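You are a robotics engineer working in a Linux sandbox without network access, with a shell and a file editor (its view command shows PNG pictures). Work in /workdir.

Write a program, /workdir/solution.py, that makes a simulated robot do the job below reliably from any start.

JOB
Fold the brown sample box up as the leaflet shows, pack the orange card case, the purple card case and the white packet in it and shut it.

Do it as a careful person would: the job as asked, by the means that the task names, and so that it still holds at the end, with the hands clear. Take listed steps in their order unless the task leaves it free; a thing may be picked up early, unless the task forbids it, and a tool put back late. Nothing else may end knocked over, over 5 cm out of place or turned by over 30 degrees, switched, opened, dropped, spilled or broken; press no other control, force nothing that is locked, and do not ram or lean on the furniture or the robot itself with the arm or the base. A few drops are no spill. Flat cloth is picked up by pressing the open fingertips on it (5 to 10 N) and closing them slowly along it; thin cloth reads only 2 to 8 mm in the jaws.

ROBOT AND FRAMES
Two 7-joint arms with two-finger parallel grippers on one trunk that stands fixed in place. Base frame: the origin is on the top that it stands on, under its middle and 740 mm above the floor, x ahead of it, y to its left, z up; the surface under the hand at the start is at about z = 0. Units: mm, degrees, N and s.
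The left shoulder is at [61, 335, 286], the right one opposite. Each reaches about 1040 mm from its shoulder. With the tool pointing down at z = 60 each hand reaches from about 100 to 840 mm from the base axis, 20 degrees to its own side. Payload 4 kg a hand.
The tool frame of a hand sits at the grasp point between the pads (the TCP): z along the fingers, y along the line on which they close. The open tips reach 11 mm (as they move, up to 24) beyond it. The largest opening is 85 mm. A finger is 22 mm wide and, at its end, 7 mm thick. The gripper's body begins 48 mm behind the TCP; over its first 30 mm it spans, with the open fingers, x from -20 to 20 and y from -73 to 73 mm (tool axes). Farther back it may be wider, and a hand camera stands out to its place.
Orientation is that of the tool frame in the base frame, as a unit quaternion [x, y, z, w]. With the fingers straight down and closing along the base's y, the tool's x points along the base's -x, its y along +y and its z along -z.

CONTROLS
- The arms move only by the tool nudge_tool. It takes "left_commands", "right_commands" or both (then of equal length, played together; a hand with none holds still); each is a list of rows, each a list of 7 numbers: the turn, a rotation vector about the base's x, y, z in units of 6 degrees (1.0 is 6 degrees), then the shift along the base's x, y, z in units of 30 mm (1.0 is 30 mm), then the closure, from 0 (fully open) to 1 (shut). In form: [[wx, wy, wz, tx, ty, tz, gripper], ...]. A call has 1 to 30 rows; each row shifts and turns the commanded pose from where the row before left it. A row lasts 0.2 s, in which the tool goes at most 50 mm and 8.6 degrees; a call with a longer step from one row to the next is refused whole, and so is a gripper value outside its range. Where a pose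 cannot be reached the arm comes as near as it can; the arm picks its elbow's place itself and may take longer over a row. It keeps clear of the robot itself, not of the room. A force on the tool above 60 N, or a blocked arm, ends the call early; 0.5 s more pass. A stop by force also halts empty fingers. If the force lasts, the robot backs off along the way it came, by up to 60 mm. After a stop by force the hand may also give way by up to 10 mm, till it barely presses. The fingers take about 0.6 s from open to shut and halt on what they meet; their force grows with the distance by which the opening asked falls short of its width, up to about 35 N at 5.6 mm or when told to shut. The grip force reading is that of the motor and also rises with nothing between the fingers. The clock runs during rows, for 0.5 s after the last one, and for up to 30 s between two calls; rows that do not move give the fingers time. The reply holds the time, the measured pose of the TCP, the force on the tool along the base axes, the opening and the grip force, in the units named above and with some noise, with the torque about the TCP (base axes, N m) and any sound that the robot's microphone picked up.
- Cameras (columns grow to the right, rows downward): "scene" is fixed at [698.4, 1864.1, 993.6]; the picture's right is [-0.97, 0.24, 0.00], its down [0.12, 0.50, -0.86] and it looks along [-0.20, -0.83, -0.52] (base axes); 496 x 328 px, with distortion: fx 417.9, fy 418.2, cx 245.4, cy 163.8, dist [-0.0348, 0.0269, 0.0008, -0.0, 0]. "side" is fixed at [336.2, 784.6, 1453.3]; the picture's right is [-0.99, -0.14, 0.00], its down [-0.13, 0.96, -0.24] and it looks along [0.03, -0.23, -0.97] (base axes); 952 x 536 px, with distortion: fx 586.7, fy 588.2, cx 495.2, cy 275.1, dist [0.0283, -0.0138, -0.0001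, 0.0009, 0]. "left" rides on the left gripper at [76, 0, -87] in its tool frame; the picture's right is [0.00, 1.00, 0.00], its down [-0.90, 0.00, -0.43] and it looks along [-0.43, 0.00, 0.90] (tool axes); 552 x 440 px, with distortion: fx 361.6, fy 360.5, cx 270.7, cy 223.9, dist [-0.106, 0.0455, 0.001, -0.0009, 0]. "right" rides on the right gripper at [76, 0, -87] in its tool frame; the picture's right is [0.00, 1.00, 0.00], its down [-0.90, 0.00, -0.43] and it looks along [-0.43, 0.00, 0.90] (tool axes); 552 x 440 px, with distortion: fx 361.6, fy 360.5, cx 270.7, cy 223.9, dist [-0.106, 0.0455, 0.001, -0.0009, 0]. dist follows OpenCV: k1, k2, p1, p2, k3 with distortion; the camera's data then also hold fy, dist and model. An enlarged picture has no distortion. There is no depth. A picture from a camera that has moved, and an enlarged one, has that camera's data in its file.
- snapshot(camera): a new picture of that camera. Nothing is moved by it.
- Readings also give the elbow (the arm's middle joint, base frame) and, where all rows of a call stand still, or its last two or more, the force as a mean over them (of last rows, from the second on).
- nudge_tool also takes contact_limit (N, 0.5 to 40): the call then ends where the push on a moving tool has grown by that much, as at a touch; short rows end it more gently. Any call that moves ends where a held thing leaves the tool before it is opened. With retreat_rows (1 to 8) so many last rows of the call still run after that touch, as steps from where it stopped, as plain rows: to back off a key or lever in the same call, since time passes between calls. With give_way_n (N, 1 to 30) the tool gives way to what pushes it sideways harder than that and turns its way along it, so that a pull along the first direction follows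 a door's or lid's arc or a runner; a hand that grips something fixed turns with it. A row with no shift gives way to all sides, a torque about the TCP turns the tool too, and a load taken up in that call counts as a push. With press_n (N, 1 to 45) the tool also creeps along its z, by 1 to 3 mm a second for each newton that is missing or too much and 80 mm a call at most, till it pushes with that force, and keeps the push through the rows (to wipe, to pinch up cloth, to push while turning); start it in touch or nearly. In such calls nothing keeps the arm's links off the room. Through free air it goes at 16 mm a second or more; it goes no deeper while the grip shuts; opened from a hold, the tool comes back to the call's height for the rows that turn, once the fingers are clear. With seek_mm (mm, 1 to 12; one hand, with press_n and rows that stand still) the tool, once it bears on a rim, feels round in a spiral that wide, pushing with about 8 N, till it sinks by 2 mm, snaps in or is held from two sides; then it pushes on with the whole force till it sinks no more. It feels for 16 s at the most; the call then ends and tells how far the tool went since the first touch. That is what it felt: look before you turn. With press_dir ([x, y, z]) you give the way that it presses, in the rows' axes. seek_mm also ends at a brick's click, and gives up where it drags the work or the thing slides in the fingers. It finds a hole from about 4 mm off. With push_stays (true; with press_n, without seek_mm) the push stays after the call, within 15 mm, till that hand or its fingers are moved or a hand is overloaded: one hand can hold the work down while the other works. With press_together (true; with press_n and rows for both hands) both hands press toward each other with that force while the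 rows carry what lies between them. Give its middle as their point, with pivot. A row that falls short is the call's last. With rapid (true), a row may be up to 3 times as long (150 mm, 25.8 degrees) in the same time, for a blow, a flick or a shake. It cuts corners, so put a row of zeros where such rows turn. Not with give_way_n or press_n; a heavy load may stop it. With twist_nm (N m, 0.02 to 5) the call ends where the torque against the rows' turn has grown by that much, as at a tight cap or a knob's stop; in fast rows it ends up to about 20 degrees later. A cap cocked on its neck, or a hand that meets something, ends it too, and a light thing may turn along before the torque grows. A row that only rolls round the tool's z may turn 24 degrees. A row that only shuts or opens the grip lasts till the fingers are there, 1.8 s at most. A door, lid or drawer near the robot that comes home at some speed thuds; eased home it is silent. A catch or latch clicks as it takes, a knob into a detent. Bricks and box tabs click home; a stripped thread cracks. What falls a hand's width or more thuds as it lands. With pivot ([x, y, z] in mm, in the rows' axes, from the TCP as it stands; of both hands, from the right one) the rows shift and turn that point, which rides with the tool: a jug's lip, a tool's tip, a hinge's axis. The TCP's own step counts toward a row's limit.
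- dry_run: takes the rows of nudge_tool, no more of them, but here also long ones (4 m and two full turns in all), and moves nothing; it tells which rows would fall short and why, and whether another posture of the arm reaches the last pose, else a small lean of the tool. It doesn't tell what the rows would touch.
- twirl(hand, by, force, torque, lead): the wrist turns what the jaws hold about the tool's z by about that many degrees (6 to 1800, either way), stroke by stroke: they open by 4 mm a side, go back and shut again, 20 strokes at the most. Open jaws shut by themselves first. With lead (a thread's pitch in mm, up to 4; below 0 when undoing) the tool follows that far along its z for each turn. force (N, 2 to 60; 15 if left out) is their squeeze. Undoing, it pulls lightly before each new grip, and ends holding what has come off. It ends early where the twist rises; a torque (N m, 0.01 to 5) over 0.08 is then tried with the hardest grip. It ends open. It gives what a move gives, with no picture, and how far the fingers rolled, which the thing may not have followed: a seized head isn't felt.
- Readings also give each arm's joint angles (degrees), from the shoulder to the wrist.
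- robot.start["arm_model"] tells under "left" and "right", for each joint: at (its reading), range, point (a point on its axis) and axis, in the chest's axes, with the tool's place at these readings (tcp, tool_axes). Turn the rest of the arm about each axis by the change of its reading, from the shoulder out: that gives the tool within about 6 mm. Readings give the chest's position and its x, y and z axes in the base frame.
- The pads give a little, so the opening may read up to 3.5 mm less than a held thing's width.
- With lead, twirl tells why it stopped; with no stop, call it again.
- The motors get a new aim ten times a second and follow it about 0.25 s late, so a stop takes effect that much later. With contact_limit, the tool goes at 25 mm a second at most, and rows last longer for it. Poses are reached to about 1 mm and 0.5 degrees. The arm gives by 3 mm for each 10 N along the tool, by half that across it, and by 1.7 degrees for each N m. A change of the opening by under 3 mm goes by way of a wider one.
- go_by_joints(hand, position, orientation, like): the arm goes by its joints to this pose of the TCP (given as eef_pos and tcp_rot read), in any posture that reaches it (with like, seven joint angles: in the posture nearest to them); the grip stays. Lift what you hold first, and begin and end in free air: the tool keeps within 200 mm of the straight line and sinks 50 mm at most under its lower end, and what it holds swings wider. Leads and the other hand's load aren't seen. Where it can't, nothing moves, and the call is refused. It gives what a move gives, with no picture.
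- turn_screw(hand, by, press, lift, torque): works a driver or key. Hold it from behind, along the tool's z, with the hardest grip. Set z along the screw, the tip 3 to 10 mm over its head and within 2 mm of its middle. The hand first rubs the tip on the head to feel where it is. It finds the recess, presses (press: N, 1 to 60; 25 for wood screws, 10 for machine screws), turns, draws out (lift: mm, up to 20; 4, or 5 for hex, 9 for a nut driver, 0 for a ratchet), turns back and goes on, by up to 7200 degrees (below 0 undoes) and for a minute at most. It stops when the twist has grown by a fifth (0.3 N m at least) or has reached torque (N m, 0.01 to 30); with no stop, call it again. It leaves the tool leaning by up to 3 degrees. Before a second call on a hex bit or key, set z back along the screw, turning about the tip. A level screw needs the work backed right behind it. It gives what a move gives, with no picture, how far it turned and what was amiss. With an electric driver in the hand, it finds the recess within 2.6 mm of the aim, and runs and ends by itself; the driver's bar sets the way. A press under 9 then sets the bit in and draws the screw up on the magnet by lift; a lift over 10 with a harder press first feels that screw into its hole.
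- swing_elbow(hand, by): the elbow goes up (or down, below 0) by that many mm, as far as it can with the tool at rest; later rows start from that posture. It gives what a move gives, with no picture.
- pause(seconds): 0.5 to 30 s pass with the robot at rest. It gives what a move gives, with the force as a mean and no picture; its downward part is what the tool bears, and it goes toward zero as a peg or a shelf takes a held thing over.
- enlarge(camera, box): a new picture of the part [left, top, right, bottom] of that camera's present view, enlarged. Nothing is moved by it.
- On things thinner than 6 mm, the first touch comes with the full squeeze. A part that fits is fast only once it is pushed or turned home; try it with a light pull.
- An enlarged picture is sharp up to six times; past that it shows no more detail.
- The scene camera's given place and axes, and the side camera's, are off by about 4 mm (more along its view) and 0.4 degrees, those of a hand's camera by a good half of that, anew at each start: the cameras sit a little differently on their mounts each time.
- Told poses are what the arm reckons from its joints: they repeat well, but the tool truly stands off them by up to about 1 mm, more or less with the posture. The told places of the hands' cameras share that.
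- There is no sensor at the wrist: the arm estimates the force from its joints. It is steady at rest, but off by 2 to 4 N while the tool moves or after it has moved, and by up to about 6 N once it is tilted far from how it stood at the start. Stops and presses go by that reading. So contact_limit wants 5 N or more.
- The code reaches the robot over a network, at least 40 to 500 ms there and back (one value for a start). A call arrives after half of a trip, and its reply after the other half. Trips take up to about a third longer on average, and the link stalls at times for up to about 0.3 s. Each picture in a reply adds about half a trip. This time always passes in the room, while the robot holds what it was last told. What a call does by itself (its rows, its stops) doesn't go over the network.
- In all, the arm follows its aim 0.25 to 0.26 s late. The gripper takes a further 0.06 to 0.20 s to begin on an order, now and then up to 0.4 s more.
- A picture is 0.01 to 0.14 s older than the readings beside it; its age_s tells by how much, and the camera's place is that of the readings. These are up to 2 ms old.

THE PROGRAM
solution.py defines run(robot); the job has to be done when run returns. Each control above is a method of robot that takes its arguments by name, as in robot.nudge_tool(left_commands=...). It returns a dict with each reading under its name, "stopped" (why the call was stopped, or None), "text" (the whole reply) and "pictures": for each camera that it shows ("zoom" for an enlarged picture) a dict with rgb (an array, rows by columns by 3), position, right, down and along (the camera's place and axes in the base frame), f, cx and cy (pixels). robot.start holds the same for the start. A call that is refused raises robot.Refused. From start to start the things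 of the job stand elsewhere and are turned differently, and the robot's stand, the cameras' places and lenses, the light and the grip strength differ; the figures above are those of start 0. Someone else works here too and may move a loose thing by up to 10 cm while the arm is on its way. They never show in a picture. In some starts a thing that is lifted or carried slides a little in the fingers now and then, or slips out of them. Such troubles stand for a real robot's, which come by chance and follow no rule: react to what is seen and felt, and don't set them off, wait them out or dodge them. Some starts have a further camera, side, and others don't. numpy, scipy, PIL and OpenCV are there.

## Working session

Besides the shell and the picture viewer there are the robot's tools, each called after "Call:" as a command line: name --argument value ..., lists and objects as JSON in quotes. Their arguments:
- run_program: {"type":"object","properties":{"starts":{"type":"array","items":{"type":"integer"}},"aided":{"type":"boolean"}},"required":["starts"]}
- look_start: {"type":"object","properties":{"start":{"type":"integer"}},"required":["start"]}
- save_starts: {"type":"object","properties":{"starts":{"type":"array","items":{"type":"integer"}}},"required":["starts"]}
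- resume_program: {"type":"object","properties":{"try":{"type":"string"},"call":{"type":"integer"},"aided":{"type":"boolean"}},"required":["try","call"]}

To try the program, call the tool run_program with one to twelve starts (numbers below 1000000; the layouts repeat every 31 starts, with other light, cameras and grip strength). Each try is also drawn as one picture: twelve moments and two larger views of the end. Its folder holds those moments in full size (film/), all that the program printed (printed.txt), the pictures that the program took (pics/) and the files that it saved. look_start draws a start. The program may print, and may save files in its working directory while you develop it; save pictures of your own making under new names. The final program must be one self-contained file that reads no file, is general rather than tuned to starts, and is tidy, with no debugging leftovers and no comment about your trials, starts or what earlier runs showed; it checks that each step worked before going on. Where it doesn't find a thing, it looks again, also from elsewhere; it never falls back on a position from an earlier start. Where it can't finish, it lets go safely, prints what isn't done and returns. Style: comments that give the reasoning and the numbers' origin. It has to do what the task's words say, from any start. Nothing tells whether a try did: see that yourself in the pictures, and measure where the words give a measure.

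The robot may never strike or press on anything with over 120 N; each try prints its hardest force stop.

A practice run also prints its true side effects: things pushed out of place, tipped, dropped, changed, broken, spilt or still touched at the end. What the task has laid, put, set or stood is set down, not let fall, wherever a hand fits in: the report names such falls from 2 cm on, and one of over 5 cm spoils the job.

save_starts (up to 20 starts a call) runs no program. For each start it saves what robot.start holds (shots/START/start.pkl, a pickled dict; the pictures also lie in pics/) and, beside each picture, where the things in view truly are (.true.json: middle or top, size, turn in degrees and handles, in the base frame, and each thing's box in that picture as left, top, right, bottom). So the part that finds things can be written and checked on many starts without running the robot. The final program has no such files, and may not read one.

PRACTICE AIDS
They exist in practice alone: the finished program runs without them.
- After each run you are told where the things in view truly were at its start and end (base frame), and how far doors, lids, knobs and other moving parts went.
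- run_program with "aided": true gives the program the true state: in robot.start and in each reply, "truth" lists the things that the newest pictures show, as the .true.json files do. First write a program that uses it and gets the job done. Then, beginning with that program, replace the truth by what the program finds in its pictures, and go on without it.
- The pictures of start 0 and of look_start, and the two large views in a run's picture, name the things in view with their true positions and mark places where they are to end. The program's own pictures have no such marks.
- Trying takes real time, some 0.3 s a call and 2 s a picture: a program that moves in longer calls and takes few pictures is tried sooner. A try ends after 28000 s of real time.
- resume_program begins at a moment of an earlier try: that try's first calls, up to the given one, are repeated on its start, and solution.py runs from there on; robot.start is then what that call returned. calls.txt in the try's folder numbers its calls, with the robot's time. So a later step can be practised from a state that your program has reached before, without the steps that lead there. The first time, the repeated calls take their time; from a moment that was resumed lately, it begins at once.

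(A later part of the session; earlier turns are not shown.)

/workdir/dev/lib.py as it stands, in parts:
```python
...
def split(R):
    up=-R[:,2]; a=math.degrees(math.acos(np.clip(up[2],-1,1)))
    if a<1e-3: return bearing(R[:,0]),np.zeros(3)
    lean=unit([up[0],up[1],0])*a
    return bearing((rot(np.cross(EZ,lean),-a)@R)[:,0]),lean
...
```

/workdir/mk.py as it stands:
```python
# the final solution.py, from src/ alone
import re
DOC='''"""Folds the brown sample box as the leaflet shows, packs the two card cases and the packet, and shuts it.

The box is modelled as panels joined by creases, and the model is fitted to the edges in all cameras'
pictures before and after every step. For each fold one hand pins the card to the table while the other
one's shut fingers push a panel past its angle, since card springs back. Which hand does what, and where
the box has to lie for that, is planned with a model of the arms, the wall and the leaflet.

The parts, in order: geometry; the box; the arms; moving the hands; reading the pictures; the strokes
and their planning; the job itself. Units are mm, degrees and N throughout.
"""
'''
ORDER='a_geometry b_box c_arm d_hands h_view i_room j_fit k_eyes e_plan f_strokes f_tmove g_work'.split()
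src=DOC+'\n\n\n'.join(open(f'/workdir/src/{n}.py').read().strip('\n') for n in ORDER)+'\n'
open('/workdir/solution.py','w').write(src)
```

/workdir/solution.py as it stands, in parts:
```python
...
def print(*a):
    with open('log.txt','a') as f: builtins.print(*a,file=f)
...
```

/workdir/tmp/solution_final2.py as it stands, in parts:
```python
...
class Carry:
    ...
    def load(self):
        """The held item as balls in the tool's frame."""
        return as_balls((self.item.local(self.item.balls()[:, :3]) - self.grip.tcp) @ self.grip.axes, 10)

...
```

```bash
cd /workdir && cp tmp/solution_final2.py solution.py; python3 - <<'P'
import sys,glob,pickle,os,re
for d in sorted(glob.glob('runs/09[129]_*')):
    try: L=open(d+'/log.txt').read().split('\n')
    except: continue
    idx=[i for i,l in enumerate(L) if 'plan lid ' in l and 'plan lid flap' not in l]
    if not idx: continue
    best=None
    for f in sorted(glob.glob(d+'/looks/*.pkl'))[::-1]:
        if int(f[-8:-4])>int(re.match(r'\[(\d+)',L[idx[0]]).group(1)): continue
        import builtins
        class U(pickle.Unpickler):
            def find_class(s,m,n):
                try: return super().find_class(m,n)
                except Exception: return type(n,(),{})
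        D=U(open(f,'rb')).load(); t=D['true']
        if t:
            F=[x for x in t if isinstance(x,dict)] if not isinstance(t,dict) else [t.get('folds',t)]
            best=best or {}
            for k,v in F[0].items():
                if k in('left side','right side','left lid wing','right lid wing','left back ear','right back ear') and abs(v)>1 and k not in best: best[k]=round(v,1)
            if len(best)==6 or int(f[-8:-4])<int(re.match(r'\[(\d+)',L[idx[0]]).group(1))-60: break
    print(d[5:],'goes',len(idx),[best.get(k) for k in('left side','right side','left lid wing','right lid wing','left back ear','right back ear')] if best else None, L[idx[0]][:60].split('plan')[1])
P
grep -n "^def wing_stroke" -A14 solution.py; grep -n "^def flap_ways" -A32 solution.py
```

```text
092_start100 goes 1 [90.0, 89.3, 88.2, 87.8, np.float64(78.5), np.float64(81.7)]  lid 20 worker left cam -135 hold [0, -72, 48] 
092_start103 goes 1 [88.9, 89.6, 88.1, 87.6, np.float64(78.8), np.float64(82.5)]  lid 11 worker left cam -135 hold [0, -72, 48] 
092_start104 goes 8 [88.7, 90.1, np.float64(86.6), np.float64(87.0), 78.5, 79.1]  lid 14 worker left cam -135 hold [0, -72, 48] 
092_start106 goes 1 [89.9, 90.1, 86.4, 87.6, np.float64(82.0), np.float64(82.3)]  lid 19 worker left cam -135 hold [0, -72, 48] 
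092_start110 goes 8 [89.9, 89.8, 88.2, 88.1, np.float64(77.1), np.float64(81.1)]  lid 26 worker right cam 136 hold [0, -72, 48] 
092_start111 goes 1 [88.6, 89.7, 87.9, 87.7, np.float64(76.4), np.float64(77.8)]  lid 10 worker left cam -45 hold [0, -72, 48] z
092_start114 goes 1 [90.1, 89.1, 88.5, 87.6, np.float64(80.9), np.float64(81.5)]  lid 14 worker left cam 45 hold [0, -72, 48] z[
092_start116 goes 1 [89.8, 90.3, 88.2, 88.2, np.float64(79.1), np.float64(82.3)]  lid 22 worker left cam -135 hold [0, -72, 48] 
092_start117 goes 1 [89.5, 89.9, 86.4, 88.0, np.float64(82.8), np.float64(82.4)]  lid 15 worker left cam -45 hold [0, -72, 48] z
092_start66 goes 1 [89.9, 91.0, 88.4, 88.1, np.float64(81.8), np.float64(82.6)]  lid 21 worker left cam -135 hold [0, -72, 48] 
092_start76 goes 1 [89.8, 89.8, 88.2, 88.0, np.float64(80.5), np.float64(78.0)]  lid 17 worker right cam 136 hold [0, -72, 48] 
099_start119 goes 1 [89.7, 89.0, 88.1, 86.1, np.float64(84.0), np.float64(85.3)]  lid 26 worker right cam 136 hold [0, -72, 48] 
099_start121 goes 1 [89.1, 89.6, 87.5, 87.4, np.float64(85.5), np.float64(85.0)]  lid 19 worker left cam -135 hold [0, -72, 48] 
099_start122 goes 1 [89.8, 89.7, 88.2, 88.0, np.float64(84.2), np.float64(88.7)]  lid 15 worker left cam 90 hold [0, -72, 48] z[
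099_start123 goes 1 [89.8, 89.8, 86.4, 88.1, np.float64(82.7), np.float64(82.2)]  lid 12 worker left cam -136 hold [0, -72, 48] 
099_start125 goes 1 [90.1, 89.0, 87.4, 88.1, np.float64(83.6), np.float64(83.7)]  lid 20 worker right cam -45 hold [0, -72, 48] 
099_start126 goes 1 [89.7, 90.1, 87.7, 88.0, np.float64(81.8), np.float64(85.0)]  lid 16 worker left cam 90 hold [0, -72, 48] z[
099_start130 goes 1 [90.0, 89.9, 88.2, 88.0, np.float64(87.4), np.float64(84.4)]  lid 21 worker right cam -45 hold [0, -72, 48] 
099_start131 goes 1 [89.8, 89.5, 88.1, np.float64(87.3), 89.3, np.float64(83.0)]  lid 20 worker left cam -135 hold [0, -72, 48] 
099_start135 goes 1 [89.1, 90.1, 87.5, 87.5, np.float64(85.4), np.float64(84.6)]  lid 14 worker left cam -135 hold [0, -72, 48] 
099_start141 goes 1 [89.8, 89.1, 88.2, 87.8, np.float64(82.9), np.float64(84.2)]  lid 29 worker right cam -136 hold [0, -72, 48]
099_start144 goes 1 [90.1, 89.9, 88.1, 88.1, np.float64(88.1), np.float64(85.2)]  lid 17 worker right cam -45 hold [0, -72, 48] 
1642:def wing_stroke(side, folds):
1643-    """Pressed nearly flat on the lid, a wing comes to rest upright, as it must to pass inside the side."""
1644-    s, name = SIDES[side], side + " lid wing"
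1645-    ways = flap_ways(np.array([s * LID_X, 197, 0]), s * X, FLAP, 200, 13, folds[name], 177, 5)
1646-    holds = [(s * x, y, CARD) for x in (-55, -20, 15) for y in (170, 195, 220)]
1647-    return Stroke(name, folds, ways, holds, braced(32, s * X), [{name: 90}], {name: 89}, {name: 85})
1648-
1649-
1650-def flap_stroke(folds):
1651-    """The box has no catch: the flap's spring against the inner wall is what keeps the lid down.
1652-    So it is bent no further than tucking it in takes, and comes to rest near 50 degrees."""
1653-    ways = flap_ways(np.array([0, FLAP_CREASE, 0]), Y, FLAP, 330, 17, folds["lid flap"], 106, 8.25)
1654-    holds = [(x, y, CARD) for x in (-15, 0, 15) for y in (132, 150)]
1655-    return Stroke("lid flap", folds, ways, holds, braced(36, Y), [{"lid flap": 90}], {"lid flap": 51}, {"lid flap": 38})
1656-
1480:def flap_ways(hinge, away, length, torque, push, rest, end, force, presses=1):
1481-    return [lifting_way(hinge, away, length, torque, push, rest, axes, handed)
1482-            + overfolding_way(hinge, away, length - 7, end, force, axes, presses)
1483-            for axes, handed in square_tools(away)]
1484-
1485-
1486-def braced(press, away):
1487-    """The holding hand's push. The table grips with 0.42 of it; leaning on the box with a quarter
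1488-    of it, against the other hand's push to come, makes that 0.67."""
1489-    return press * (0.25 * away - Z)
1490-
1491-
1492-def side_stroke(side, folds):
1493-    """A crease springs back to about 0.63 * (furthest angle - 20 degrees), and a little less far with
1494-    each press. The ears, bent back by the floor, stop a side near 150 degrees; three presses leave
1495-    it nearly upright, as the roll needs it. Past upright an ear would catch in a slot,
1496-    so from there the side is pushed back from within."""
1497-    s, name = SIDES[side], side + " side"
1498-    hinge, rest = np.array([s * HALF_X, 0, 0]), folds[name]
1499-    if rest > 90:
1500-        away, ways = -s * X, flap_ways(hinge, -s * X, WALL, 100, 5, 180 - rest, 98, 2)
1501-    else:
1502-        away, ways = s * X, flap_ways(hinge, s * X, WALL, 220, 12, rest, 165, 8, 3 if rest < 70 else 1)
1503-    holds = [(s * x, y, CARD) for x in (-55, -20, 15) for y in (-25, 0, 25)]
1504-    return Stroke(name, folds, ways, holds, braced(28, away), [{name: 90}, {name: 137}],
1505-                  {name: 85, side + " front ear": -33, side + " back ear": -33}, {name: 80}, most=92)
1506-
1507-
1508-def ear_stroke(side, end, folds):
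1509-    """The fingers sweep round the ear's crease, which leans with the side. A back ear is pressed nearly flat
1510-    three times, as each press leaves a little more set: one that rests short of square overhangs the back
1511-    wall's crease and jams that wall."""
1512-    s, e = SIDES[side], {"front": -1, "back": 1}[end]
```

```bash
cd /workdir && cp tmp/src_final1/f_strokes.py src/f_strokes.py && python3 mk.py && python3 -m py_compile solution.py && cp solution.py tmp/solution_final3.py && diff tmp/solution_final1.py solution.py
```

```text
2398,2399c2398,2400
<             if overhang(self.box.folded(SHUT), views) < 6:
<                 self.box = self.box.folded(SHUT)
---
>             shut = self.box.folded({**SHUT, "left lid wing": 88, "right lid wing": 88})
>             if overhang(shut, views) < 6:
>                 self.box = shut
```

Call:
run_program --starts '[385,389,398,379,388,394,377,380,392,401]'

```text
start 385: the program ran to its end; ended at 555 s after 423 calls; force stops 0; side effects: none; picture: runs/108_start385/film.png
truly, at the start (base frame, mm): brown sample box middle [274.0, -120.0, 2.0], turned 156.0 degrees; orange card case middle [515.0, -406.0, 9.0], turned 158.0 degrees; brown sample box inside top [273.0, -121.0, 3.0], turned 156.0 degrees; purple card case middle [398.0, -512.0, 9.0], turned 135.0 degrees; white packet middle [194.0, -367.0, 13.0], turned -66.0 degrees; brown sample box left front ear middle [445.0, -91.0, 2.0], turned to 0.0 degrees (shut 90.0, open 0.0); brown sample box left side middle [405.0, -179.0, 2.0], turned to 0.0 degrees (shut 90.0, open 0.0); brown sample box inner wall middle [334.0, 13.0, 2.0], turned to -0.0 degrees (shut 90.0, open 0.0); brown sample box wall top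 middle [323.0, -10.0, 2.0], turned to -0.0 degrees (shut 90.0, open 0.0); brown sample box front wall middle [313.0, -34.0, 2.0], turned to -0.0 degrees (shut 90.0, open 0.0); brown sample box left lid wing middle [319.0, -345.0, 2.0], turned to 0.0 degrees (shut 90.0, open 0.0); brown sample box left back ear middle [366.0, -264.0, 2.0], turned to 0.0 degrees (shut 90.0, open 0.0); brown sample box lid flap middle [163.0, -364.0, 2.0], turned to -0.0 degrees (shut 90.0, open 0.0); brown sample box back wall middle [235.0, -206.0, 2.0], turned to -0.0 degrees (shut 90.0, open 0.0)
truly, at the end (base frame, mm): brown sample box middle [457.0, -208.0, 2.0], turned 63.0 degrees; orange card case middle [484.0, -151.0, 12.0], turned 63.0 degrees; brown sample box inside top [456.0, -207.0, 3.0], turned 63.0 degrees; purple card case middle [427.0, -263.0, 12.0], turned 63.0 degrees; white packet middle [452.0, -206.0, 13.0], turned 63.0 degrees; brown sample box wall top middle [518.0, -239.0, 47.0], turned to 88.5 degrees (shut 90.0, open 0.0); brown sample box lid flap middle [511.0, -235.0, 28.0], turned to 85.1 degrees (shut 90.0, open 0.0); brown sample box inner wall middle [515.0, -237.0, 25.0], turned to 92.1 degrees (shut 90.0, open 0.0); brown sample box front wall middle [521.0, -240.0, 24.0], turned to 89.4 degrees (shut 90.0, open 0.0); brown sample box lid middle [451.0, -204.0, 46.0], turned to 92.9 degrees (shut 90.0, open 0.0); brown sample box back wall middle [392.0, -175.0, 24.0], turned to 87.1 degrees (shut 90.0, open 0.0); brown sample box right front ear middle [560.0, -156.0, 24.0], turned to 89.6 degrees (shut 90.0, open 0.0); brown sample box left front ear middle [476.0, -322.0, 24.0], turned to 89.6 degrees (shut 90.0, open 0.0); brown sample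 box left back ear middle [353.0, -262.0, 24.0], turned to 89.4 degrees (shut 90.0, open 0.0); brown sample box right back ear middle [440.0, -91.0, 24.0], turned to 89.4 degrees (shut 90.0, open 0.0); brown sample box right lid wing middle [507.0, -101.0, 29.0], turned to 87.7 degrees (shut 90.0, open 0.0)
truly, parts that move: brown sample box left front ear turns from 90 (shut) to 0 (open) degrees: 0 at the start, -24.2 to 90.1 on the way, 89.6 at the end; brown sample box left side turns from 90 (shut) to 0 (open) degrees: 0 at the start, 0 to 145.7 on the way, 89.7 at the end; brown sample box inner wall turns from 90 (shut) to 0 (open) degrees: -0 at the start, -0 to 104.2 on the way, 92.1 at the end; brown sample box wall top turns from 90 (shut) to 0 (open) degrees: -0 at the start, -0 to 88.5 on the way, 88.5 at the end; brown sample box front wall turns from 90 (shut) to 0 (open) degrees: -0 at the start, -0 to 90.6 on the way, 89.4 at the end; brown sample box left lid wing turns from 90 (shut) to 0 (open) degrees: 0 at the start, 0 to 87.6 on the way, 87.6 at the end; brown sample box left back ear turns from 90 (shut) to 0 (open) degrees: 0 at the start, -24.2 to 116.1 on the way, 89.4 at the end; brown sample box lid flap turns from 90 (shut) to 0 (open) degrees: -0 at the start, -0 to 95.5 on the way, 85.1 at the end
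The box is folded, packed and shut.

start 389: the program ran to its end; ended at 538 s after 392 calls; force stops 0; side effects: none; picture: runs/108_start389/film.png
truly, at the start (base frame, mm): brown sample box middle [257.0, 13.0, 2.0], turned 168.0 degrees; orange card case middle [498.0, -321.0, 9.0], turned -63.0 degrees; brown sample box inside top [256.0, 12.0, 3.0], turned 168.0 degrees; purple card case middle [379.0, -474.0, 9.0], turned 141.0 degrees; white packet middle [294.0, -393.0, 10.0], turned -14.0 degrees; brown sample box left side middle [397.0, -17.0, 2.0], turned to 0.0 degrees (shut 90.0, open 0.0); brown sample box left back ear middle [377.0, -109.0, 2.0], turned to 0.0 degrees (shut 90.0, open 0.0); brown sample box left front ear middle [418.0, 77.0, 2.0], turned to -0.0 degrees (shut 90.0, open 0.0); brown sample box left lid wing middle [348.0, -197.0, 2.0], turned to 0.0 degrees (shut 90.0, open 0.0); brown sample box front wall middle [277.0, 106.0, 2.0], turned to -0.0 degrees (shut 90.0, open 0.0); brown sample box back wall middle [236.0, -79.0, 2.0], turned to -0.0 degrees (shut 90.0, open 0.0); brown sample box wall top middle [282.0, 131.0, 2.0], turned to -0.0 degrees (shut 90.0, open 0.0); brown sample box inner wall middle [288.0, 156.0, 2.0], turned to -0.0 degrees (shut 90.0, open 0.0); brown sample box lid middle [217.0, -166.0, 2.0], turned to -0.0 degrees (shut 90.0, open 0.0)
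truly, at the end (base frame, mm): brown sample box middle [419.0, -27.0, 2.0], turned -178.0 degrees; orange card case middle [482.0, -25.0, 12.0], turned 2.0 degrees; brown sample box inside top [419.0, -28.0, 3.0], turned -178.0 degrees; purple card case middle [356.0, -31.0, 12.0], turned -177.0 degrees; white packet middle [418.0, -33.0, 13.0], turned 2.0 degrees; brown sample box wall top middle [416.0, 42.0, 47.0], turned to 87.2 degrees (shut 90.0, open 0.0); brown sample box lid flap middle [417.0, 34.0, 28.0], turned to 85.3 degrees (shut 90.0, open 0.0); brown sample box inner wall middle [416.0, 39.0, 25.0], turned to 93.2 degrees (shut 90.0, open 0.0); brown sample box front wall middle [416.0, 45.0, 24.0], turned to 89.4 degrees (shut 90.0, open 0.0); brown sample box lid middle [419.0, -34.0, 47.0], turned to 92.8 degrees (shut 90.0, open 0.0); brown sample box back wall middle [422.0, -99.0, 24.0], turned to 87.1 degrees (shut 90.0, open 0.0); brown sample box right front ear middle [323.0, 38.0, 25.0], turned to 89.6 degrees (shut 90.0, open 0.0); brown sample box left front ear middle [509.0, 45.0, 24.0], turned to 89.6 degrees (shut 90.0, open 0.0); brown sample box left back ear middle [518.0, -91.0, 24.0], turned to 89.4 degrees (shut 90.0, open 0.0); brown sample box right back ear middle [325.0, -99.0, 24.0], turned to 89.4 degrees (shut 90.0, open 0.0); brown sample box right lid wing middle [302.0, -36.0, 30.0], turned to 87.8 degrees (shut 90.0, open 0.0)
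truly, parts that move: brown sample box left side turns from 90 (shut) to 0 (open) degrees: 0 at the start, 0 to 147.8 on the way, 89.7 at the end; brown sample box left back ear turns from 90 (shut) to 0 (open) degrees: 0 at the start, -34.4 to 143.4 on the way, 89.4 at the end; brown sample box left front ear turns from 90 (shut) to 0 (open) degrees: -0 at the start, -34.3 to 134.1 on the way, 89.6 at the end; brown sample box left lid wing turns from 90 (shut) to 0 (open) degrees: 0 at the start, 0 to 88.1 on the way, 87.6 at the end; brown sample box front wall turns from 90 (shut) to 0 (open) degrees: -0 at the start, -0 to 90.6 on the way, 89.4 at the end; brown sample box back wall turns from 90 (shut) to 0 (open) degrees: -0 at the start, -0.5 to 90.6 on the way, 87.1 at the end; brown sample box wall top turns from 90 (shut) to 0 (open) degrees: -0 at the start, -0 to 87.2 on the way, 87.2 at the end; brown sample box inner wall turns from 90 (shut) to 0 (open) degrees: -0 at the start, -0 to 107.5 on the way, 93.2 at the end
The box is folded, packed and shut.

start 398: the program ran to its end; ended at 140 s after 136 calls; force stops 0; side effects: none; picture: runs/108_start398/film.png
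truly, at the start (base frame, mm): brown sample box middle [218.0, 77.0, 2.0], turned 172.0 degrees; orange card case middle [474.0, -4.0, 9.0], turned -36.0 degrees; brown sample box inside top [218.0, 75.0, 3.0], turned 172.0 degrees; purple card case middle [364.0, -264.0, 9.0], turned -152.0 degrees; white packet middle [483.0, -217.0, 10.0], turned -101.0 degrees; brown sample box left front ear middle [374.0, 152.0, 2.0], turned to -0.0 degrees (shut 90.0, open 0.0); brown sample box left side middle [361.0, 56.0, 2.0], turned to 0.0 degrees (shut 90.0, open 0.0); brown sample box left back ear middle [347.0, -36.0, 2.0], turned to 0.0 degrees (shut 90.0, open 0.0); brown sample box front wall middle [231.0, 170.0, 2.0], turned to -0.0 degrees (shut 90.0, open 0.0); brown sample box wall top middle [235.0, 196.0, 2.0], turned to -0.0 degrees (shut 90.0, open 0.0); brown sample box left lid wing middle [324.0, -127.0, 2.0], turned to 0.0 degrees (shut 90.0, open 0.0); brown sample box inner wall middle [239.0, 221.0, 2.0], turned to -0.0 degrees (shut 90.0, open 0.0); brown sample box back wall middle [204.0, -16.0, 2.0], turned to -0.0 degrees (shut 90.0, open 0.0); brown sample box lid flap middle [179.0, -188.0, 2.0], turned to 0.0 degrees (shut 90.0, open 0.0)
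truly, at the end (base frame, mm): brown sample box middle [218.0, 77.0, 2.0], turned 172.0 degrees; orange card case middle [474.0, -4.0, 9.0], turned -36.0 degrees; brown sample box inside top [218.0, 75.0, 3.0], turned 172.0 degrees; purple card case middle [364.0, -264.0, 9.0], turned -152.0 degrees; white packet middle [483.0, -217.0, 10.0], turned -101.0 degrees; brown sample box front wall middle [231.0, 170.0, 2.0], turned to -0.0 degrees (shut 90.0, open 0.0); brown sample box wall top middle [235.0, 196.0, 2.0], turned to -0.0 degrees (shut 90.0, open 0.0); brown sample box right side middle [75.0, 98.0, 2.0], turned to 0.0 degrees (shut 90.0, open 0.0); brown sample box back wall middle [204.0, -16.0, 2.0], turned to -0.0 degrees (shut 90.0, open 0.0); brown sample box inner wall middle [239.0, 221.0, 2.0], turned to -0.0 degrees (shut 90.0, open 0.0); brown sample box right front ear middle [89.0, 194.0, 2.0], turned to -0.0 degrees (shut 90.0, open 0.0); brown sample box right back ear middle [62.0, 5.0, 2.0], turned to 0.0 degrees (shut 90.0, open 0.0); brown sample box left side middle [361.0, 56.0, 2.0], turned to 0.0 degrees (shut 90.0, open 0.0); brown sample box left front ear middle [374.0, 152.0, 2.0], turned to -0.0 degrees (shut 90.0, open 0.0); brown sample box lid middle [191.0, -104.0, 2.0], turned to -0.0 degrees (shut 90.0, open 0.0); brown sample box left back ear middle [347.0, -36.0, 2.0], turned to 0.0 degrees (shut 90.0, open 0.0)
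truly, parts that move: brown sample box left front ear turns from 90 (shut) to 0 (open) degrees: -0 at the start, -0 to -0 on the way, -0 at the end; brown sample box left side turns from 90 (shut) to 0 (open) degrees: 0 at the start, 0 to 0 on the way, 0 at the end; brown sample box left back ear turns from 90 (shut) to 0 (open) degrees: 0 at the start, 0 to 0 on the way, 0 at the end; brown sample box front wall turns from 90 (shut) to 0 (open) degrees: -0 at the start, -0 to -0 on the way, -0 at the end; brown sample box wall top turns from 90 (shut) to 0 (open) degrees: -0 at the start, -0 to -0 on the way, -0 at the end; brown sample box left lid wing turns from 90 (shut) to 0 (open) degrees: 0 at the start, 0 to 0 on the way, 0 at the end; brown sample box inner wall turns from 90 (shut) to 0 (open) degrees: -0 at the start, -0 to -0 on the way, -0 at the end; brown sample box back wall turns from 90 (shut) to 0 (open) degrees: -0 at the start, -0 to -0 on the way, -0 at the end
Starting afresh, since no clear way for the right hand.
Not done: folding the box, packing it, shutting it. Reason: no clear way for the right hand

start 379: the program ran to its end; ended at 881 s after 585 calls; force stops 0; side effects: none; picture: runs/108_start379/film.png
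truly, at the start (base frame, mm): brown sample box middle [259.0, -411.0, 2.0], turned -54.0 degrees; orange card case middle [107.0, -51.0, 9.0], turned -44.0 degrees; brown sample box inside top [260.0, -410.0, 3.0], turned -54.0 degrees; purple card case middle [166.0, -138.0, 9.0], turned -13.0 degrees; white packet middle [299.0, 54.0, 10.0], turned -118.0 degrees; brown sample box right back ear middle [419.0, -473.0, 2.0], turned to 0.0 degrees (shut 90.0, open 0.0); brown sample box right lid wing middle [488.0, -410.0, 2.0], turned to 0.0 degrees (shut 90.0, open 0.0); brown sample box right side middle [344.0, -528.0, 2.0], turned to 0.0 degrees (shut 90.0, open 0.0); brown sample box back wall middle [335.0, -356.0, 2.0], turned to -0.0 degrees (shut 90.0, open 0.0); brown sample box lid middle [407.0, -303.0, 2.0], turned to -0.0 degrees (shut 90.0, open 0.0); brown sample box lid flap middle [476.0, -254.0, 2.0], turned to 0.0 degrees (shut 90.0, open 0.0); brown sample box right front ear middle [265.0, -584.0, 2.0], turned to -0.0 degrees (shut 90.0, open 0.0); brown sample box front wall middle [183.0, -466.0, 2.0], turned to -0.0 degrees (shut 90.0, open 0.0); leaflet middle [720.0, -263.0, 133.0], turned -55.0 degrees; brown sample box wall top middle [162.0, -482.0, 2.0], turned to -0.0 degrees (shut 90.0, open 0.0); brown sample box left lid wing middle [331.0, -193.0, 2.0], turned to 0.0 degrees (shut 90.0, open 0.0)
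truly, at the end (base frame, mm): brown sample box middle [356.0, -171.0, 2.0], turned 76.0 degrees; orange card case middle [338.0, -231.0, 12.0], turned -104.0 degrees; brown sample box inside top [355.0, -171.0, 3.0], turned 76.0 degrees; purple card case middle [370.0, -109.0, 12.0], turned -104.0 degrees; white packet middle [352.0, -169.0, 13.0], turned -104.0 degrees; brown sample box wall top middle [423.0, -188.0, 47.0], turned to 86.5 degrees (shut 90.0, open 0.0); brown sample box lid flap middle [415.0, -186.0, 28.0], turned to 86.4 degrees (shut 90.0, open 0.0); brown sample box inner wall middle [419.0, -187.0, 25.0], turned to 92.9 degrees (shut 90.0, open 0.0); brown sample box front wall middle [426.0, -189.0, 24.0], turned to 89.4 degrees (shut 90.0, open 0.0); brown sample box lid middle [349.0, -169.0, 47.0], turned to 92.7 degrees (shut 90.0, open 0.0); brown sample box back wall middle [286.0, -153.0, 24.0], turned to 87.1 degrees (shut 90.0, open 0.0); brown sample box left front ear middle [399.0, -278.0, 24.0], turned to 89.6 degrees (shut 90.0, open 0.0); brown sample box right front ear middle [446.0, -99.0, 23.0], turned to 89.6 degrees (shut 90.0, open 0.0); brown sample box left back ear middle [266.0, -247.0, 24.0], turned to 89.4 degrees (shut 90.0, open 0.0); brown sample box right back ear middle [314.0, -61.0, 23.0], turned to 89.4 degrees (shut 90.0, open 0.0); brown sample box left lid wing middle [323.0, -284.0, 30.0], turned to 87.7 degrees (shut 90.0, open 0.0)
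truly, parts that move: brown sample box right back ear turns from 90 (shut) to 0 (open) degrees: 0 at the start, -34.7 to 171.8 on the way, 89.4 at the end; brown sample box right lid wing turns from 90 (shut) to 0 (open) degrees: 0 at the start, 0 to 89.3 on the way, 88 at the end; brown sample box right side turns from 90 (shut) to 0 (open) degrees: 0 at the start, 0 to 146.9 on the way, 91.3 at the end; brown sample box back wall turns from 90 (shut) to 0 (open) degrees: -0 at the start, -0.1 to 90.6 on the way, 87.1 at the end; brown sample box lid turns from 90 (shut) to 0 (open) degrees: -0 at the start, -0.1 to 92.7 on the way, 92.7 at the end; brown sample box lid flap turns from 90 (shut) to 0 (open) degrees: 0 at the start, 0 to 94.9 on the way, 86.4 at the end; brown sample box right front ear turns from 90 (shut) to 0 (open) degrees: -0 at the start, -34.6 to 141.3 on the way, 89.6 at the end; brown sample box front wall turns from 90 (shut) to 0 (open) degrees: -0 at the start, -0.9 to 90.6 on the way, 89.4 at the end
The box is folded, packed and shut.

start 388: the program ran to its end; ended at 775 s after 459 calls; force stops 0; side effects: none; picture: runs/108_start388/film.png
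truly, at the start (base frame, mm): brown sample box middle [139.0, 144.0, 2.0], turned 128.0 degrees; orange card case middle [284.0, -243.0, 9.0], turned -74.0 degrees; brown sample box inside top [138.0, 143.0, 3.0], turned 128.0 degrees; purple card case middle [246.0, -93.0, 9.0], turned -128.0 degrees; white packet middle [103.0, -167.0, 10.0], turned 76.0 degrees; brown sample box left front ear middle [304.0, 90.0, 2.0], turned to -0.0 degrees (shut 90.0, open 0.0); brown sample box left side middle [228.0, 30.0, 2.0], turned to 0.0 degrees (shut 90.0, open 0.0); brown sample box inner wall middle [254.0, 234.0, 2.0], turned to -0.0 degrees (shut 90.0, open 0.0); brown sample box wall top middle [234.0, 218.0, 2.0], turned to -0.0 degrees (shut 90.0, open 0.0); brown sample box front wall middle [213.0, 202.0, 2.0], turned to -0.0 degrees (shut 90.0, open 0.0); brown sample box left back ear middle [154.0, -27.0, 2.0], turned to 0.0 degrees (shut 90.0, open 0.0)
truly, at the end (base frame, mm): brown sample box middle [226.0, -21.0, 2.0], turned -132.0 degrees; orange card case middle [269.0, 25.0, 12.0], turned 48.0 degrees; brown sample box inside top [227.0, -22.0, 3.0], turned -132.0 degrees; purple card case middle [186.0, -68.0, 12.0], turned 48.0 degrees; white packet middle [231.0, -23.0, 13.0], turned 48.0 degrees; brown sample box wall top middle [175.0, 25.0, 47.0], turned to 88.2 degrees (shut 90.0, open 0.0); brown sample box lid flap middle [181.0, 20.0, 28.0], turned to 85.1 degrees (shut 90.0, open 0.0); brown sample box inner wall middle [177.0, 23.0, 25.0], turned to 92.4 degrees (shut 90.0, open 0.0); brown sample box front wall middle [173.0, 28.0, 24.0], turned to 89.4 degrees (shut 90.0, open 0.0); brown sample box lid middle [231.0, -25.0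, 46.0], turned to 92.9 degrees (shut 90.0, open 0.0); brown sample box back wall middle [280.0, -69.0, 24.0], turned to 87.1 degrees (shut 90.0, open 0.0); brown sample box right front ear middle [112.0, -44.0, 24.0], turned to 89.6 degrees (shut 90.0, open 0.0); brown sample box left front ear middle [238.0, 94.0, 24.0], turned to 89.6 degrees (shut 90.0, open 0.0); brown sample box left back ear middle [341.0, 5.0, 24.0], turned to 89.4 degrees (shut 90.0, open 0.0); brown sample box right back ear middle [212.0, -138.0, 24.0], turned to 89.3 degrees (shut 90.0, open 0.0); brown sample box right lid wing middle [150.0, -111.0, 30.0], turned to 87.7 degrees (shut 90.0, open 0.0)
truly, parts that move: brown sample box left front ear turns from 90 (shut) to 0 (open) degrees: -0 at the start, -33.9 to 140.6 on the way, 89.6 at the end; brown sample box left side turns from 90 (shut) to 0 (open) degrees: 0 at the start, 0 to 147.6 on the way, 89.9 at the end; brown sample box inner wall turns from 90 (shut) to 0 (open) degrees: -0 at the start, -0 to 107.5 on the way, 92.4 at the end; brown sample box wall top turns from 90 (shut) to 0 (open) degrees: -0 at the start, -0 to 88.2 on the way, 88.2 at the end; brown sample box front wall turns from 90 (shut) to 0 (open) degrees: -0 at the start, -0 to 90.6 on the way, 89.4 at the end; brown sample box left back ear turns from 90 (shut) to 0 (open) degrees: 0 at the start, -33.9 to 141.2 on the way, 89.4 at the end; brown sample box right side turns from 90 (shut) to 0 (open) degrees: 0 at the start, 0 to 147.6 on the way, 89.1 at the end; brown sample box right front ear turns from 90 (shut) to 0 (open) degrees: -0 at the start, -32.7 to 144 on the way, 89.6 at the end
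The box is folded, packed and shut.

start 394: the program ran to its end; ended at 577 s after 436 calls; force stops 0; side effects: none; picture: runs/108_start394/film.png
truly, at the start (base frame, mm): brown sample box middle [235.0, -10.0, 2.0], turned 117.0 degrees; orange card case middle [422.0, -190.0, 9.0], turned 135.0 degrees; brown sample box inside top [233.0, -11.0, 3.0], turned 117.0 degrees; purple card case middle [270.0, -288.0, 9.0], turned -82.0 degrees; white packet middle [367.0, -338.0, 10.0], turned -137.0 degrees; brown sample box left front ear middle [386.0, -95.0, 2.0], turned to -0.0 degrees (shut 90.0, open 0.0); brown sample box inner wall middle [365.0, 56.0, 2.0], turned to -0.0 degrees (shut 90.0, open 0.0); brown sample box wall top middle [342.0, 44.0, 2.0], turned to -0.0 degrees (shut 90.0, open 0.0); brown sample box front wall middle [319.0, 33.0, 2.0], turned to -0.0 degrees (shut 90.0, open 0.0); brown sample box left side middle [300.0, -138.0, 2.0], turned to 0.0 degrees (shut 90.0, open 0.0)
truly, at the end (base frame, mm): brown sample box middle [487.0, -261.0, 2.0], turned 41.0 degrees; orange card case middle [438.0, -302.0, 12.0], turned 41.0 degrees; brown sample box inside top [486.0, -260.0, 3.0], turned 41.0 degrees; purple card case middle [532.0, -219.0, 12.0], turned 41.0 degrees; white packet middle [483.0, -256.0, 13.0], turned -139.0 degrees; brown sample box wall top middle [532.0, -313.0, 47.0], turned to 89.3 degrees (shut 90.0, open 0.0); brown sample box lid flap middle [527.0, -307.0, 28.0], turned to 85.1 degrees (shut 90.0, open 0.0); brown sample box inner wall middle [530.0, -310.0, 25.0], turned to 91.1 degrees (shut 90.0, open 0.0); brown sample box front wall middle [534.0, -315.0, 24.0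], turned to 89.4 degrees (shut 90.0, open 0.0); brown sample box lid middle [482.0, -256.0, 46.0], turned to 93.0 degrees (shut 90.0, open 0.0); brown sample box back wall middle [439.0, -207.0, 24.0], turned to 87.1 degrees (shut 90.0, open 0.0); brown sample box left front ear middle [462.0, -374.0, 24.0], turned to 89.6 degrees (shut 90.0, open 0.0); brown sample box right front ear middle [602.0, -252.0, 24.0], turned to 89.6 degrees (shut 90.0, open 0.0); brown sample box left back ear middle [370.0, -273.0, 24.0], turned to 89.4 degrees (shut 90.0, open 0.0); brown sample box right back ear middle [514.0, -147.0, 24.0], turned to 89.4 degrees (shut 90.0, open 0.0); brown sample box left lid wing middle [396.0, -336.0, 29.0], turned to 87.7 degrees (shut 90.0, open 0.0)
truly, parts that move: brown sample box left front ear turns from 90 (shut) to 0 (open) degrees: -0 at the start, -31.9 to 143.9 on the way, 89.6 at the end; brown sample box inner wall turns from 90 (shut) to 0 (open) degrees: -0 at the start, -0 to 102.9 on the way, 91.1 at the end; brown sample box wall top turns from 90 (shut) to 0 (open) degrees: -0 at the start, -0 to 89.3 on the way, 89.3 at the end; brown sample box front wall turns from 90 (shut) to 0 (open) degrees: -0 at the start, -0 to 90.6 on the way, 89.4 at the end; brown sample box left side turns from 90 (shut) to 0 (open) degrees: 0 at the start, 0 to 147 on the way, 90 at the end; brown sample box right side turns from 90 (shut) to 0 (open) degrees: 0 at the start, 0 to 147 on the way, 90 at the end; brown sample box back wall turns from 90 (shut) to 0 (open) degrees: -0 at the start, -0.2 to 90.6 on the way, 87.1 at the end; brown sample box right back ear turns from 90 (shut) to 0 (open) degrees: 0 at the start, -32.2 to 142.6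 on the way, 89.4 at the end
The box is folded, packed and shut.

start 377: the program ran to its end; ended at 606 s after 339 calls; force stops 0; side effects: none; picture: runs/108_start377/film.png
truly, at the start (base frame, mm): brown sample box middle [264.0, -9.0, 2.0], turned 161.0 degrees; orange card case middle [485.0, -215.0, 9.0], turned -167.0 degrees; brown sample box inside top [264.0, -11.0, 3.0], turned 161.0 degrees; purple card case middle [315.0, -380.0, 9.0], turned -173.0 degrees; white packet middle [197.0, -522.0, 10.0], turned 26.0 degrees; brown sample box left side middle [400.0, -56.0, 2.0], turned to 0.0 degrees (shut 90.0, open 0.0); brown sample box left front ear middle [432.0, 36.0, 2.0], turned to -0.0 degrees (shut 90.0, open 0.0); brown sample box left back ear middle [370.0, -144.0, 2.0], turned to 0.0 degrees (shut 90.0, open 0.0); brown sample box front wall middle [295.0, 80.0, 2.0], turned to -0.0 degrees (shut 90.0, open 0.0); brown sample box wall top middle [303.0, 105.0, 2.0], turned to -0.0 degrees (shut 90.0, open 0.0); brown sample box inner wall middle [311.0, 129.0, 2.0], turned to -0.0 degrees (shut 90.0, open 0.0); brown sample box back wall middle [234.0, -98.0, 2.0], turned to -0.0 degrees (shut 90.0, open 0.0); brown sample box left lid wing middle [330.0, -229.0, 2.0], turned to 0.0 degrees (shut 90.0, open 0.0); brown sample box lid middle [205.0, -182.0, 2.0], turned to -0.0 degrees (shut 90.0, open 0.0); brown sample box right side middle [128.0, 38.0, 2.0], turned to 0.0 degrees (shut 90.0, open 0.0); brown sample box right front ear middle [159.0, 129.0, 2.0], turned to -0.0 degrees (shut 90.0, open 0.0)
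truly, at the end (base frame, mm): brown sample box middle [416.0, -150.0, 2.0], turned 82.0 degrees; orange card case middle [586.0, -300.0, 9.0], turned -179.0 degrees; brown sample box inside top [414.0, -150.0, 3.0], turned 82.0 degrees; purple card case middle [315.0, -380.0, 9.0], turned -173.0 degrees; white packet middle [197.0, -522.0, 10.0], turned 26.0 degrees; brown sample box right back ear middle [360.0, -45.0, 24.0], turned to 86.7 degrees (shut 90.0, open 0.0); brown sample box right lid wing middle [252.0, 8.0, 21.0], turned to 0.3 degrees (shut 90.0, open 0.0); brown sample box lid middle [236.0, -125.0, 21.0], turned to -0.1 degrees (shut 90.0, open 0.0); brown sample box right side middle [433.0, -30.0, 24.0], turned to 89.7 degrees (shut 90.0, open 0.0); brown sample box back wall middle [323.0, -137.0, 5.0], turned to 10.0 degrees (shut 90.0, open 0.0); brown sample box lid flap middle [154.0, -113.0, 35.0], turned to 0.3 degrees (shut 90.0, open 0.0); brown sample box right front ear middle [497.0, -68.0, 24.0], turned to 89.6 degrees (shut 90.0, open 0.0); brown sample box wall top middle [484.0, -160.0, 47.0], turned to 87.4 degrees (shut 90.0, open 0.0); brown sample box left back ear middle [333.0, -236.0, 24.0], turned to 86.6 degrees (shut 90.0, open 0.0); brown sample box inner wall middle [480.0, -160.0, 25.0], turned to 91.7 degrees (shut 90.0, open 0.0); brown sample box left lid wing middle [220.0, -241.0, 38.0], turned to 88.6 degrees (shut 90.0, open 0.0)
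truly, parts that move: brown sample box left side turns from 90 (shut) to 0 (open) degrees: 0 at the start, 0 to 147.9 on the way, 89.7 at the end; brown sample box left front ear turns from 90 (shut) to 0 (open) degrees: -0 at the start, -35 to 141.9 on the way, 89.6 at the end; brown sample box left back ear turns from 90 (shut) to 0 (open) degrees: 0 at the start, -35.1 to 151.9 on the way, 86.6 at the end; brown sample box front wall turns from 90 (shut) to 0 (open) degrees: -0 at the start, -0 to 89.7 on the way, 89.3 at the end; brown sample box wall top turns from 90 (shut) to 0 (open) degrees: -0 at the start, -0 to 87.5 on the way, 87.4 at the end; brown sample box inner wall turns from 90 (shut) to 0 (open) degrees: -0 at the start, -0 to 107.1 on the way, 91.7 at the end; brown sample box back wall turns from 90 (shut) to 0 (open) degrees: -0 at the start, -0.3 to 10 on the way, 10 at the end; brown sample box left lid wing turns from 90 (shut) to 0 (open) degrees: 0 at the start, 0 to 88.6 on the way, 88.6 at the end
Starting afresh, since no clear way for the right hand.
Not done: folding the box, packing it, shutting it. Reason: no clear way for the right hand

start 380: the program ran to its end; ended at 676 s after 430 calls; force stops 0; side effects: none; picture: runs/108_start380/film.png
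truly, at the start (base frame, mm): brown sample box middle [240.0, -85.0, 2.0], turned 130.0 degrees; orange card case middle [473.0, -202.0, 9.0], turned -74.0 degrees; brown sample box inside top [239.0, -86.0, 3.0], turned 130.0 degrees; purple card case middle [388.0, -366.0, 9.0], turned 153.0 degrees; white packet middle [289.0, -294.0, 12.0], turned 159.0 degrees; brown sample box wall top middle [332.0, -8.0, 2.0], turned to -0.0 degrees (shut 90.0, open 0.0); brown sample box inner wall middle [352.0, 8.0, 2.0], turned to -0.0 degrees (shut 90.0, open 0.0); brown sample box front wall middle [312.0, -24.0, 2.0], turned to -0.0 degrees (shut 90.0, open 0.0); brown sample box left front ear middle [406.0, -134.0, 2.0], turned to 0.0 degrees (shut 90.0, open 0.0); brown sample box left side middle [332.0, -195.0, 2.0], turned to -0.0 degrees (shut 90.0, open 0.0); brown sample box right front ear middle [222.0, 88.0, 2.0], turned to -0.0 degrees (shut 90.0, open 0.0); brown sample box back wall middle [167.0, -145.0, 2.0], turned to 0.0 degrees (shut 90.0, open 0.0); brown sample box right side middle [148.0, 26.0, 2.0], turned to 0.0 degrees (shut 90.0, open 0.0); brown sample box left back ear middle [260.0, -255.0, 2.0], turned to -0.0 degrees (shut 90.0, open 0.0); brown sample box right back ear middle [76.0, -34.0, 2.0], turned to 0.0 degrees (shut 90.0, open 0.0); brown sample box lid middle [99.0, -202.0, 2.0], turned to 0.0 degrees (shut 90.0, open 0.0)
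truly, at the end (base frame, mm): brown sample box middle [455.0, -211.0, 2.0], turned 63.0 degrees; orange card case middle [424.0, -266.0, 12.0], turned -118.0 degrees; brown sample box inside top [453.0, -210.0, 3.0], turned 63.0 degrees; purple card case middle [482.0, -154.0, 12.0], turned 62.0 degrees; white packet middle [451.0, -209.0, 13.0], turned -117.0 degrees; brown sample box wall top middle [516.0, -242.0, 47.0], turned to 88.8 degrees (shut 90.0, open 0.0); brown sample box lid flap middle [509.0, -239.0, 28.0], turned to 85.0 degrees (shut 90.0, open 0.0); brown sample box inner wall middle [513.0, -241.0, 25.0], turned to 91.7 degrees (shut 90.0, open 0.0); brown sample box front wall middle [519.0, -244.0, 24.0], turned to 89.4 degrees (shut 90.0, open 0.0); brown sample box lid middle [448.0, -208.0, 46.0], turned to 93.0 degrees (shut 90.0, open 0.0); brown sample box back wall middle [390.0, -178.0, 24.0], turned to 87.1 degrees (shut 90.0, open 0.0); brown sample box right front ear middle [558.0, -160.0, 24.0], turned to 89.6 degrees (shut 90.0, open 0.0); brown sample box left front ear middle [473.0, -325.0, 24.0], turned to 89.6 degrees (shut 90.0, open 0.0); brown sample box right back ear middle [438.0, -94.0, 24.0], turned to 89.4 degrees (shut 90.0, open 0.0); brown sample box left back ear middle [350.0, -265.0, 24.0], turned to 89.3 degrees (shut 90.0, open 0.0); brown sample box right lid wing middle [505.0, -104.0, 29.0], turned to 87.7 degrees (shut 90.0, open 0.0)
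truly, parts that move: brown sample box wall top turns from 90 (shut) to 0 (open) degrees: -0 at the start, -0 to 88.8 on the way, 88.8 at the end; brown sample box inner wall turns from 90 (shut) to 0 (open) degrees: -0 at the start, -0 to 107.7 on the way, 91.7 at the end; brown sample box front wall turns from 90 (shut) to 0 (open) degrees: -0 at the start, -0 to 90.6 on the way, 89.4 at the end; brown sample box left front ear turns from 90 (shut) to 0 (open) degrees: 0 at the start, -26.4 to 109.6 on the way, 89.6 at the end; brown sample box left side turns from 90 (shut) to 0 (open) degrees: -0 at the start, -0 to 146.5 on the way, 89.3 at the end; brown sample box right front ear turns from 90 (shut) to 0 (open) degrees: -0 at the start, -34.1 to 137.1 on the way, 89.6 at the end; brown sample box back wall turns from 90 (shut) to 0 (open) degrees: 0 at the start, -0.3 to 90.6 on the way, 87.1 at the end; brown sample box right side turns from 90 (shut) to 0 (open) degrees: 0 at the start, 0 to 147 on the way, 90.1 at the end
The box is folded, packed and shut.

start 392: the program ran to its end; ended at 754 s after 450 calls; force stops 0; side effects: none; picture: runs/108_start392/film.png
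truly, at the start (base frame, mm): brown sample box middle [293.0, 392.0, 2.0], turned -141.0 degrees; orange card case middle [445.0, 657.0, 9.0], turned -14.0 degrees; brown sample box inside top [294.0, 390.0, 3.0], turned -141.0 degrees; purple card case middle [672.0, 292.0, 9.0], turned -179.0 degrees; white packet middle [621.0, 541.0, 10.0], turned -128.0 degrees; leaflet middle [495.0, -4.0, 133.0], turned -136.0 degrees; brown sample box left front ear middle [344.0, 557.0, 2.0], turned to -0.0 degrees (shut 90.0, open 0.0); brown sample box right lid wing middle [305.0, 163.0, 2.0], turned to 0.0 degrees (shut 90.0, open 0.0); brown sample box left side middle [405.0, 482.0, 2.0], turned to 0.0 degrees (shut 90.0, open 0.0); brown sample box lid flap middle [461.0, 183.0, 2.0], turned to 0.0 degrees (shut 90.0, open 0.0); brown sample box left back ear middle [464.0, 409.0, 2.0], turned to 0.0 degrees (shut 90.0, open 0.0); brown sample box lid middle [408.0, 249.0, 2.0], turned to -0.0 degrees (shut 90.0, open 0.0); brown sample box right back ear middle [240.0, 228.0, 2.0], turned to 0.0 degrees (shut 90.0, open 0.0); brown sample box front wall middle [234.0, 465.0, 2.0], turned to -0.0 degrees (shut 90.0, open 0.0); brown sample box wall top middle [217.0, 485.0, 2.0], turned to -0.0 degrees (shut 90.0, open 0.0); brown sample box inner wall middle [202.0, 505.0, 2.0], turned to -0.0 degrees (shut 90.0, open 0.0)
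truly, at the end (base frame, mm): brown sample box middle [337.0, 343.0, 2.0], turned 143.0 degrees; orange card case middle [386.0, 304.0, 12.0], turned -37.0 degrees; brown sample box inside top [336.0, 342.0, 3.0], turned 143.0 degrees; purple card case middle [286.0, 380.0, 12.0], turned -37.0 degrees; white packet middle [333.0, 340.0, 13.0], turned 143.0 degrees; brown sample box wall top middle [378.0, 398.0, 47.0], turned to 87.9 degrees (shut 90.0, open 0.0); brown sample box lid flap middle [373.0, 392.0, 28.0], turned to 85.1 degrees (shut 90.0, open 0.0); brown sample box inner wall middle [376.0, 396.0, 25.0], turned to 92.7 degrees (shut 90.0, open 0.0); brown sample box front wall middle [380.0, 401.0, 24.0], turned to 89.4 degrees (shut 90.0, open 0.0); brown sample box lid middle [333.0, 338.0, 46.0], turned to 92.9 degrees (shut 90.0, open 0.0); brown sample box back wall middle [293.0, 285.0, 24.0], turned to 87.1 degrees (shut 90.0, open 0.0); brown sample box right front ear middle [303.0, 454.0, 24.0], turned to 89.6 degrees (shut 90.0, open 0.0); brown sample box left front ear middle [452.0, 343.0, 24.0], turned to 89.6 degrees (shut 90.0, open 0.0); brown sample box right back ear middle [219.0, 346.0, 24.0], turned to 89.4 degrees (shut 90.0, open 0.0); brown sample box left back ear middle [373.0, 231.0, 24.0], turned to 89.4 degrees (shut 90.0, open 0.0); brown sample box right lid wing middle [240.0, 411.0, 29.0], turned to 87.6 degrees (shut 90.0, open 0.0)
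truly, parts that move: brown sample box left front ear turns from 90 (shut) to 0 (open) degrees: -0 at the start, -34.7 to 134.9 on the way, 89.6 at the end; brown sample box right lid wing turns from 90 (shut) to 0 (open) degrees: 0 at the start, 0 to 88.2 on the way, 87.6 at the end; brown sample box left side turns from 90 (shut) to 0 (open) degrees: 0 at the start, 0 to 146.9 on the way, 89.9 at the end; brown sample box lid flap turns from 90 (shut) to 0 (open) degrees: 0 at the start, 0 to 98.1 on the way, 85.1 at the end; brown sample box left back ear turns from 90 (shut) to 0 (open) degrees: 0 at the start, -34.8 to 171.4 on the way, 89.4 at the end; brown sample box lid turns from 90 (shut) to 0 (open) degrees: -0 at the start, -0.2 to 92.9 on the way, 92.9 at the end; brown sample box right back ear turns from 90 (shut) to 0 (open) degrees: 0 at the start, -34.6 to 172 on the way, 89.4 at the end; brown sample box front wall turns from 90 (shut) to 0 (open) degrees: -0 at the start, -0.8 to 90.6 on the way, 89.4 at the end
The box is folded, packed and shut.

start 401: the program ran to its end; ended at 661 s after 428 calls; force stops 0; side effects: none; picture: runs/108_start401/film.png
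truly, at the start (base frame, mm): brown sample box middle [309.0, 396.0, 2.0], turned -128.0 degrees; orange card case middle [608.0, 644.0, 9.0], turned 83.0 degrees; brown sample box inside top [310.0, 395.0, 3.0], turned -128.0 degrees; purple card case middle [671.0, 285.0, 9.0], turned 42.0 degrees; white packet middle [546.0, 506.0, 10.0], turned 44.0 degrees; leaflet middle [403.0, -49.0, 133.0], turned -140.0 degrees; brown sample box right lid wing middle [373.0, 176.0, 2.0], turned to 0.0 degrees (shut 90.0, open 0.0); brown sample box left back ear middle [472.0, 452.0, 2.0], turned to 0.0 degrees (shut 90.0, open 0.0); brown sample box left side middle [398.0, 510.0, 2.0], turned to 0.0 degrees (shut 90.0, open 0.0); brown sample box left lid wing middle [538.0, 387.0, 2.0], turned to 0.0 degrees (shut 90.0, open 0.0); brown sample box right back ear middle [294.0, 225.0, 2.0], turned to 0.0 degrees (shut 90.0, open 0.0); brown sample box left front ear middle [322.0, 569.0, 2.0], turned to -0.0 degrees (shut 90.0, open 0.0); brown sample box back wall middle [383.0, 338.0, 2.0], turned to -0.0 degrees (shut 90.0, open 0.0); brown sample box lid flap middle [520.0, 231.0, 2.0], turned to 0.0 degrees (shut 90.0, open 0.0); brown sample box lid middle [453.0, 283.0, 2.0], turned to -0.0 degrees (shut 90.0, open 0.0); brown sample box front wall middle [235.0, 455.0, 2.0], turned to -0.0 degrees (shut 90.0, open 0.0)
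truly, at the end (base frame, mm): brown sample box middle [327.0, 315.0, 2.0], turned -59.0 degrees; orange card case middle [361.0, 263.0, 12.0], turned -58.0 degrees; brown sample box inside top [329.0, 316.0, 3.0], turned -59.0 degrees; purple card case middle [296.0, 370.0, 12.0], turned -58.0 degrees; white packet middle [332.0, 320.0, 13.0], turned 121.0 degrees; brown sample box wall top middle [269.0, 279.0, 47.0], turned to 86.0 degrees (shut 90.0, open 0.0); brown sample box lid flap middle [276.0, 283.0, 28.0], turned to 86.5 degrees (shut 90.0, open 0.0); brown sample box inner wall middle [272.0, 281.0, 25.0], turned to 93.2 degrees (shut 90.0, open 0.0); brown sample box front wall middle [266.0, 277.0, 24.0], turned to 89.4 degrees (shut 90.0, open 0.0); brown sample box lid middle [333.0, 318.0, 47.0], turned to 92.8 degrees (shut 90.0, open 0.0); brown sample box back wall middle [389.0, 352.0, 24.0], turned to 87.1 degrees (shut 90.0, open 0.0); brown sample box left front ear middle [220.0, 359.0, 24.0], turned to 89.6 degrees (shut 90.0, open 0.0); brown sample box right front ear middle [317.0, 200.0, 24.0], turned to 89.6 degrees (shut 90.0, open 0.0); brown sample box left back ear middle [336.0, 432.0, 24.0], turned to 89.4 degrees (shut 90.0, open 0.0); brown sample box right back ear middle [436.0, 268.0, 24.0], turned to 89.4 degrees (shut 90.0, open 0.0); brown sample box left lid wing middle [270.0, 418.0, 30.0], turned to 87.6 degrees (shut 90.0, open 0.0)
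truly, parts that move: brown sample box right lid wing turns from 90 (shut) to 0 (open) degrees: 0 at the start, 0 to 88 on the way, 87.7 at the end; brown sample box left back ear turns from 90 (shut) to 0 (open) degrees: 0 at the start, -35.2 to 170.2 on the way, 89.4 at the end; brown sample box left side turns from 90 (shut) to 0 (open) degrees: 0 at the start, 0 to 149.1 on the way, 89.8 at the end; brown sample box left lid wing turns from 90 (shut) to 0 (open) degrees: 0 at the start, 0 to 87.6 on the way, 87.6 at the end; brown sample box right back ear turns from 90 (shut) to 0 (open) degrees: 0 at the start, -34.6 to 151.1 on the way, 89.4 at the end; brown sample box left front ear turns from 90 (shut) to 0 (open) degrees: -0 at the start, -35.1 to 145.1 on the way, 89.6 at the end; brown sample box back wall turns from 90 (shut) to 0 (open) degrees: -0 at the start, -0.4 to 90.6 on the way, 87.1 at the end; brown sample box lid flap turns from 90 (shut) to 0 (open) degrees: 0 at the start, 0 to 95.1 on the way, 86.5 at the end
The box is folded, packed and shut.
```

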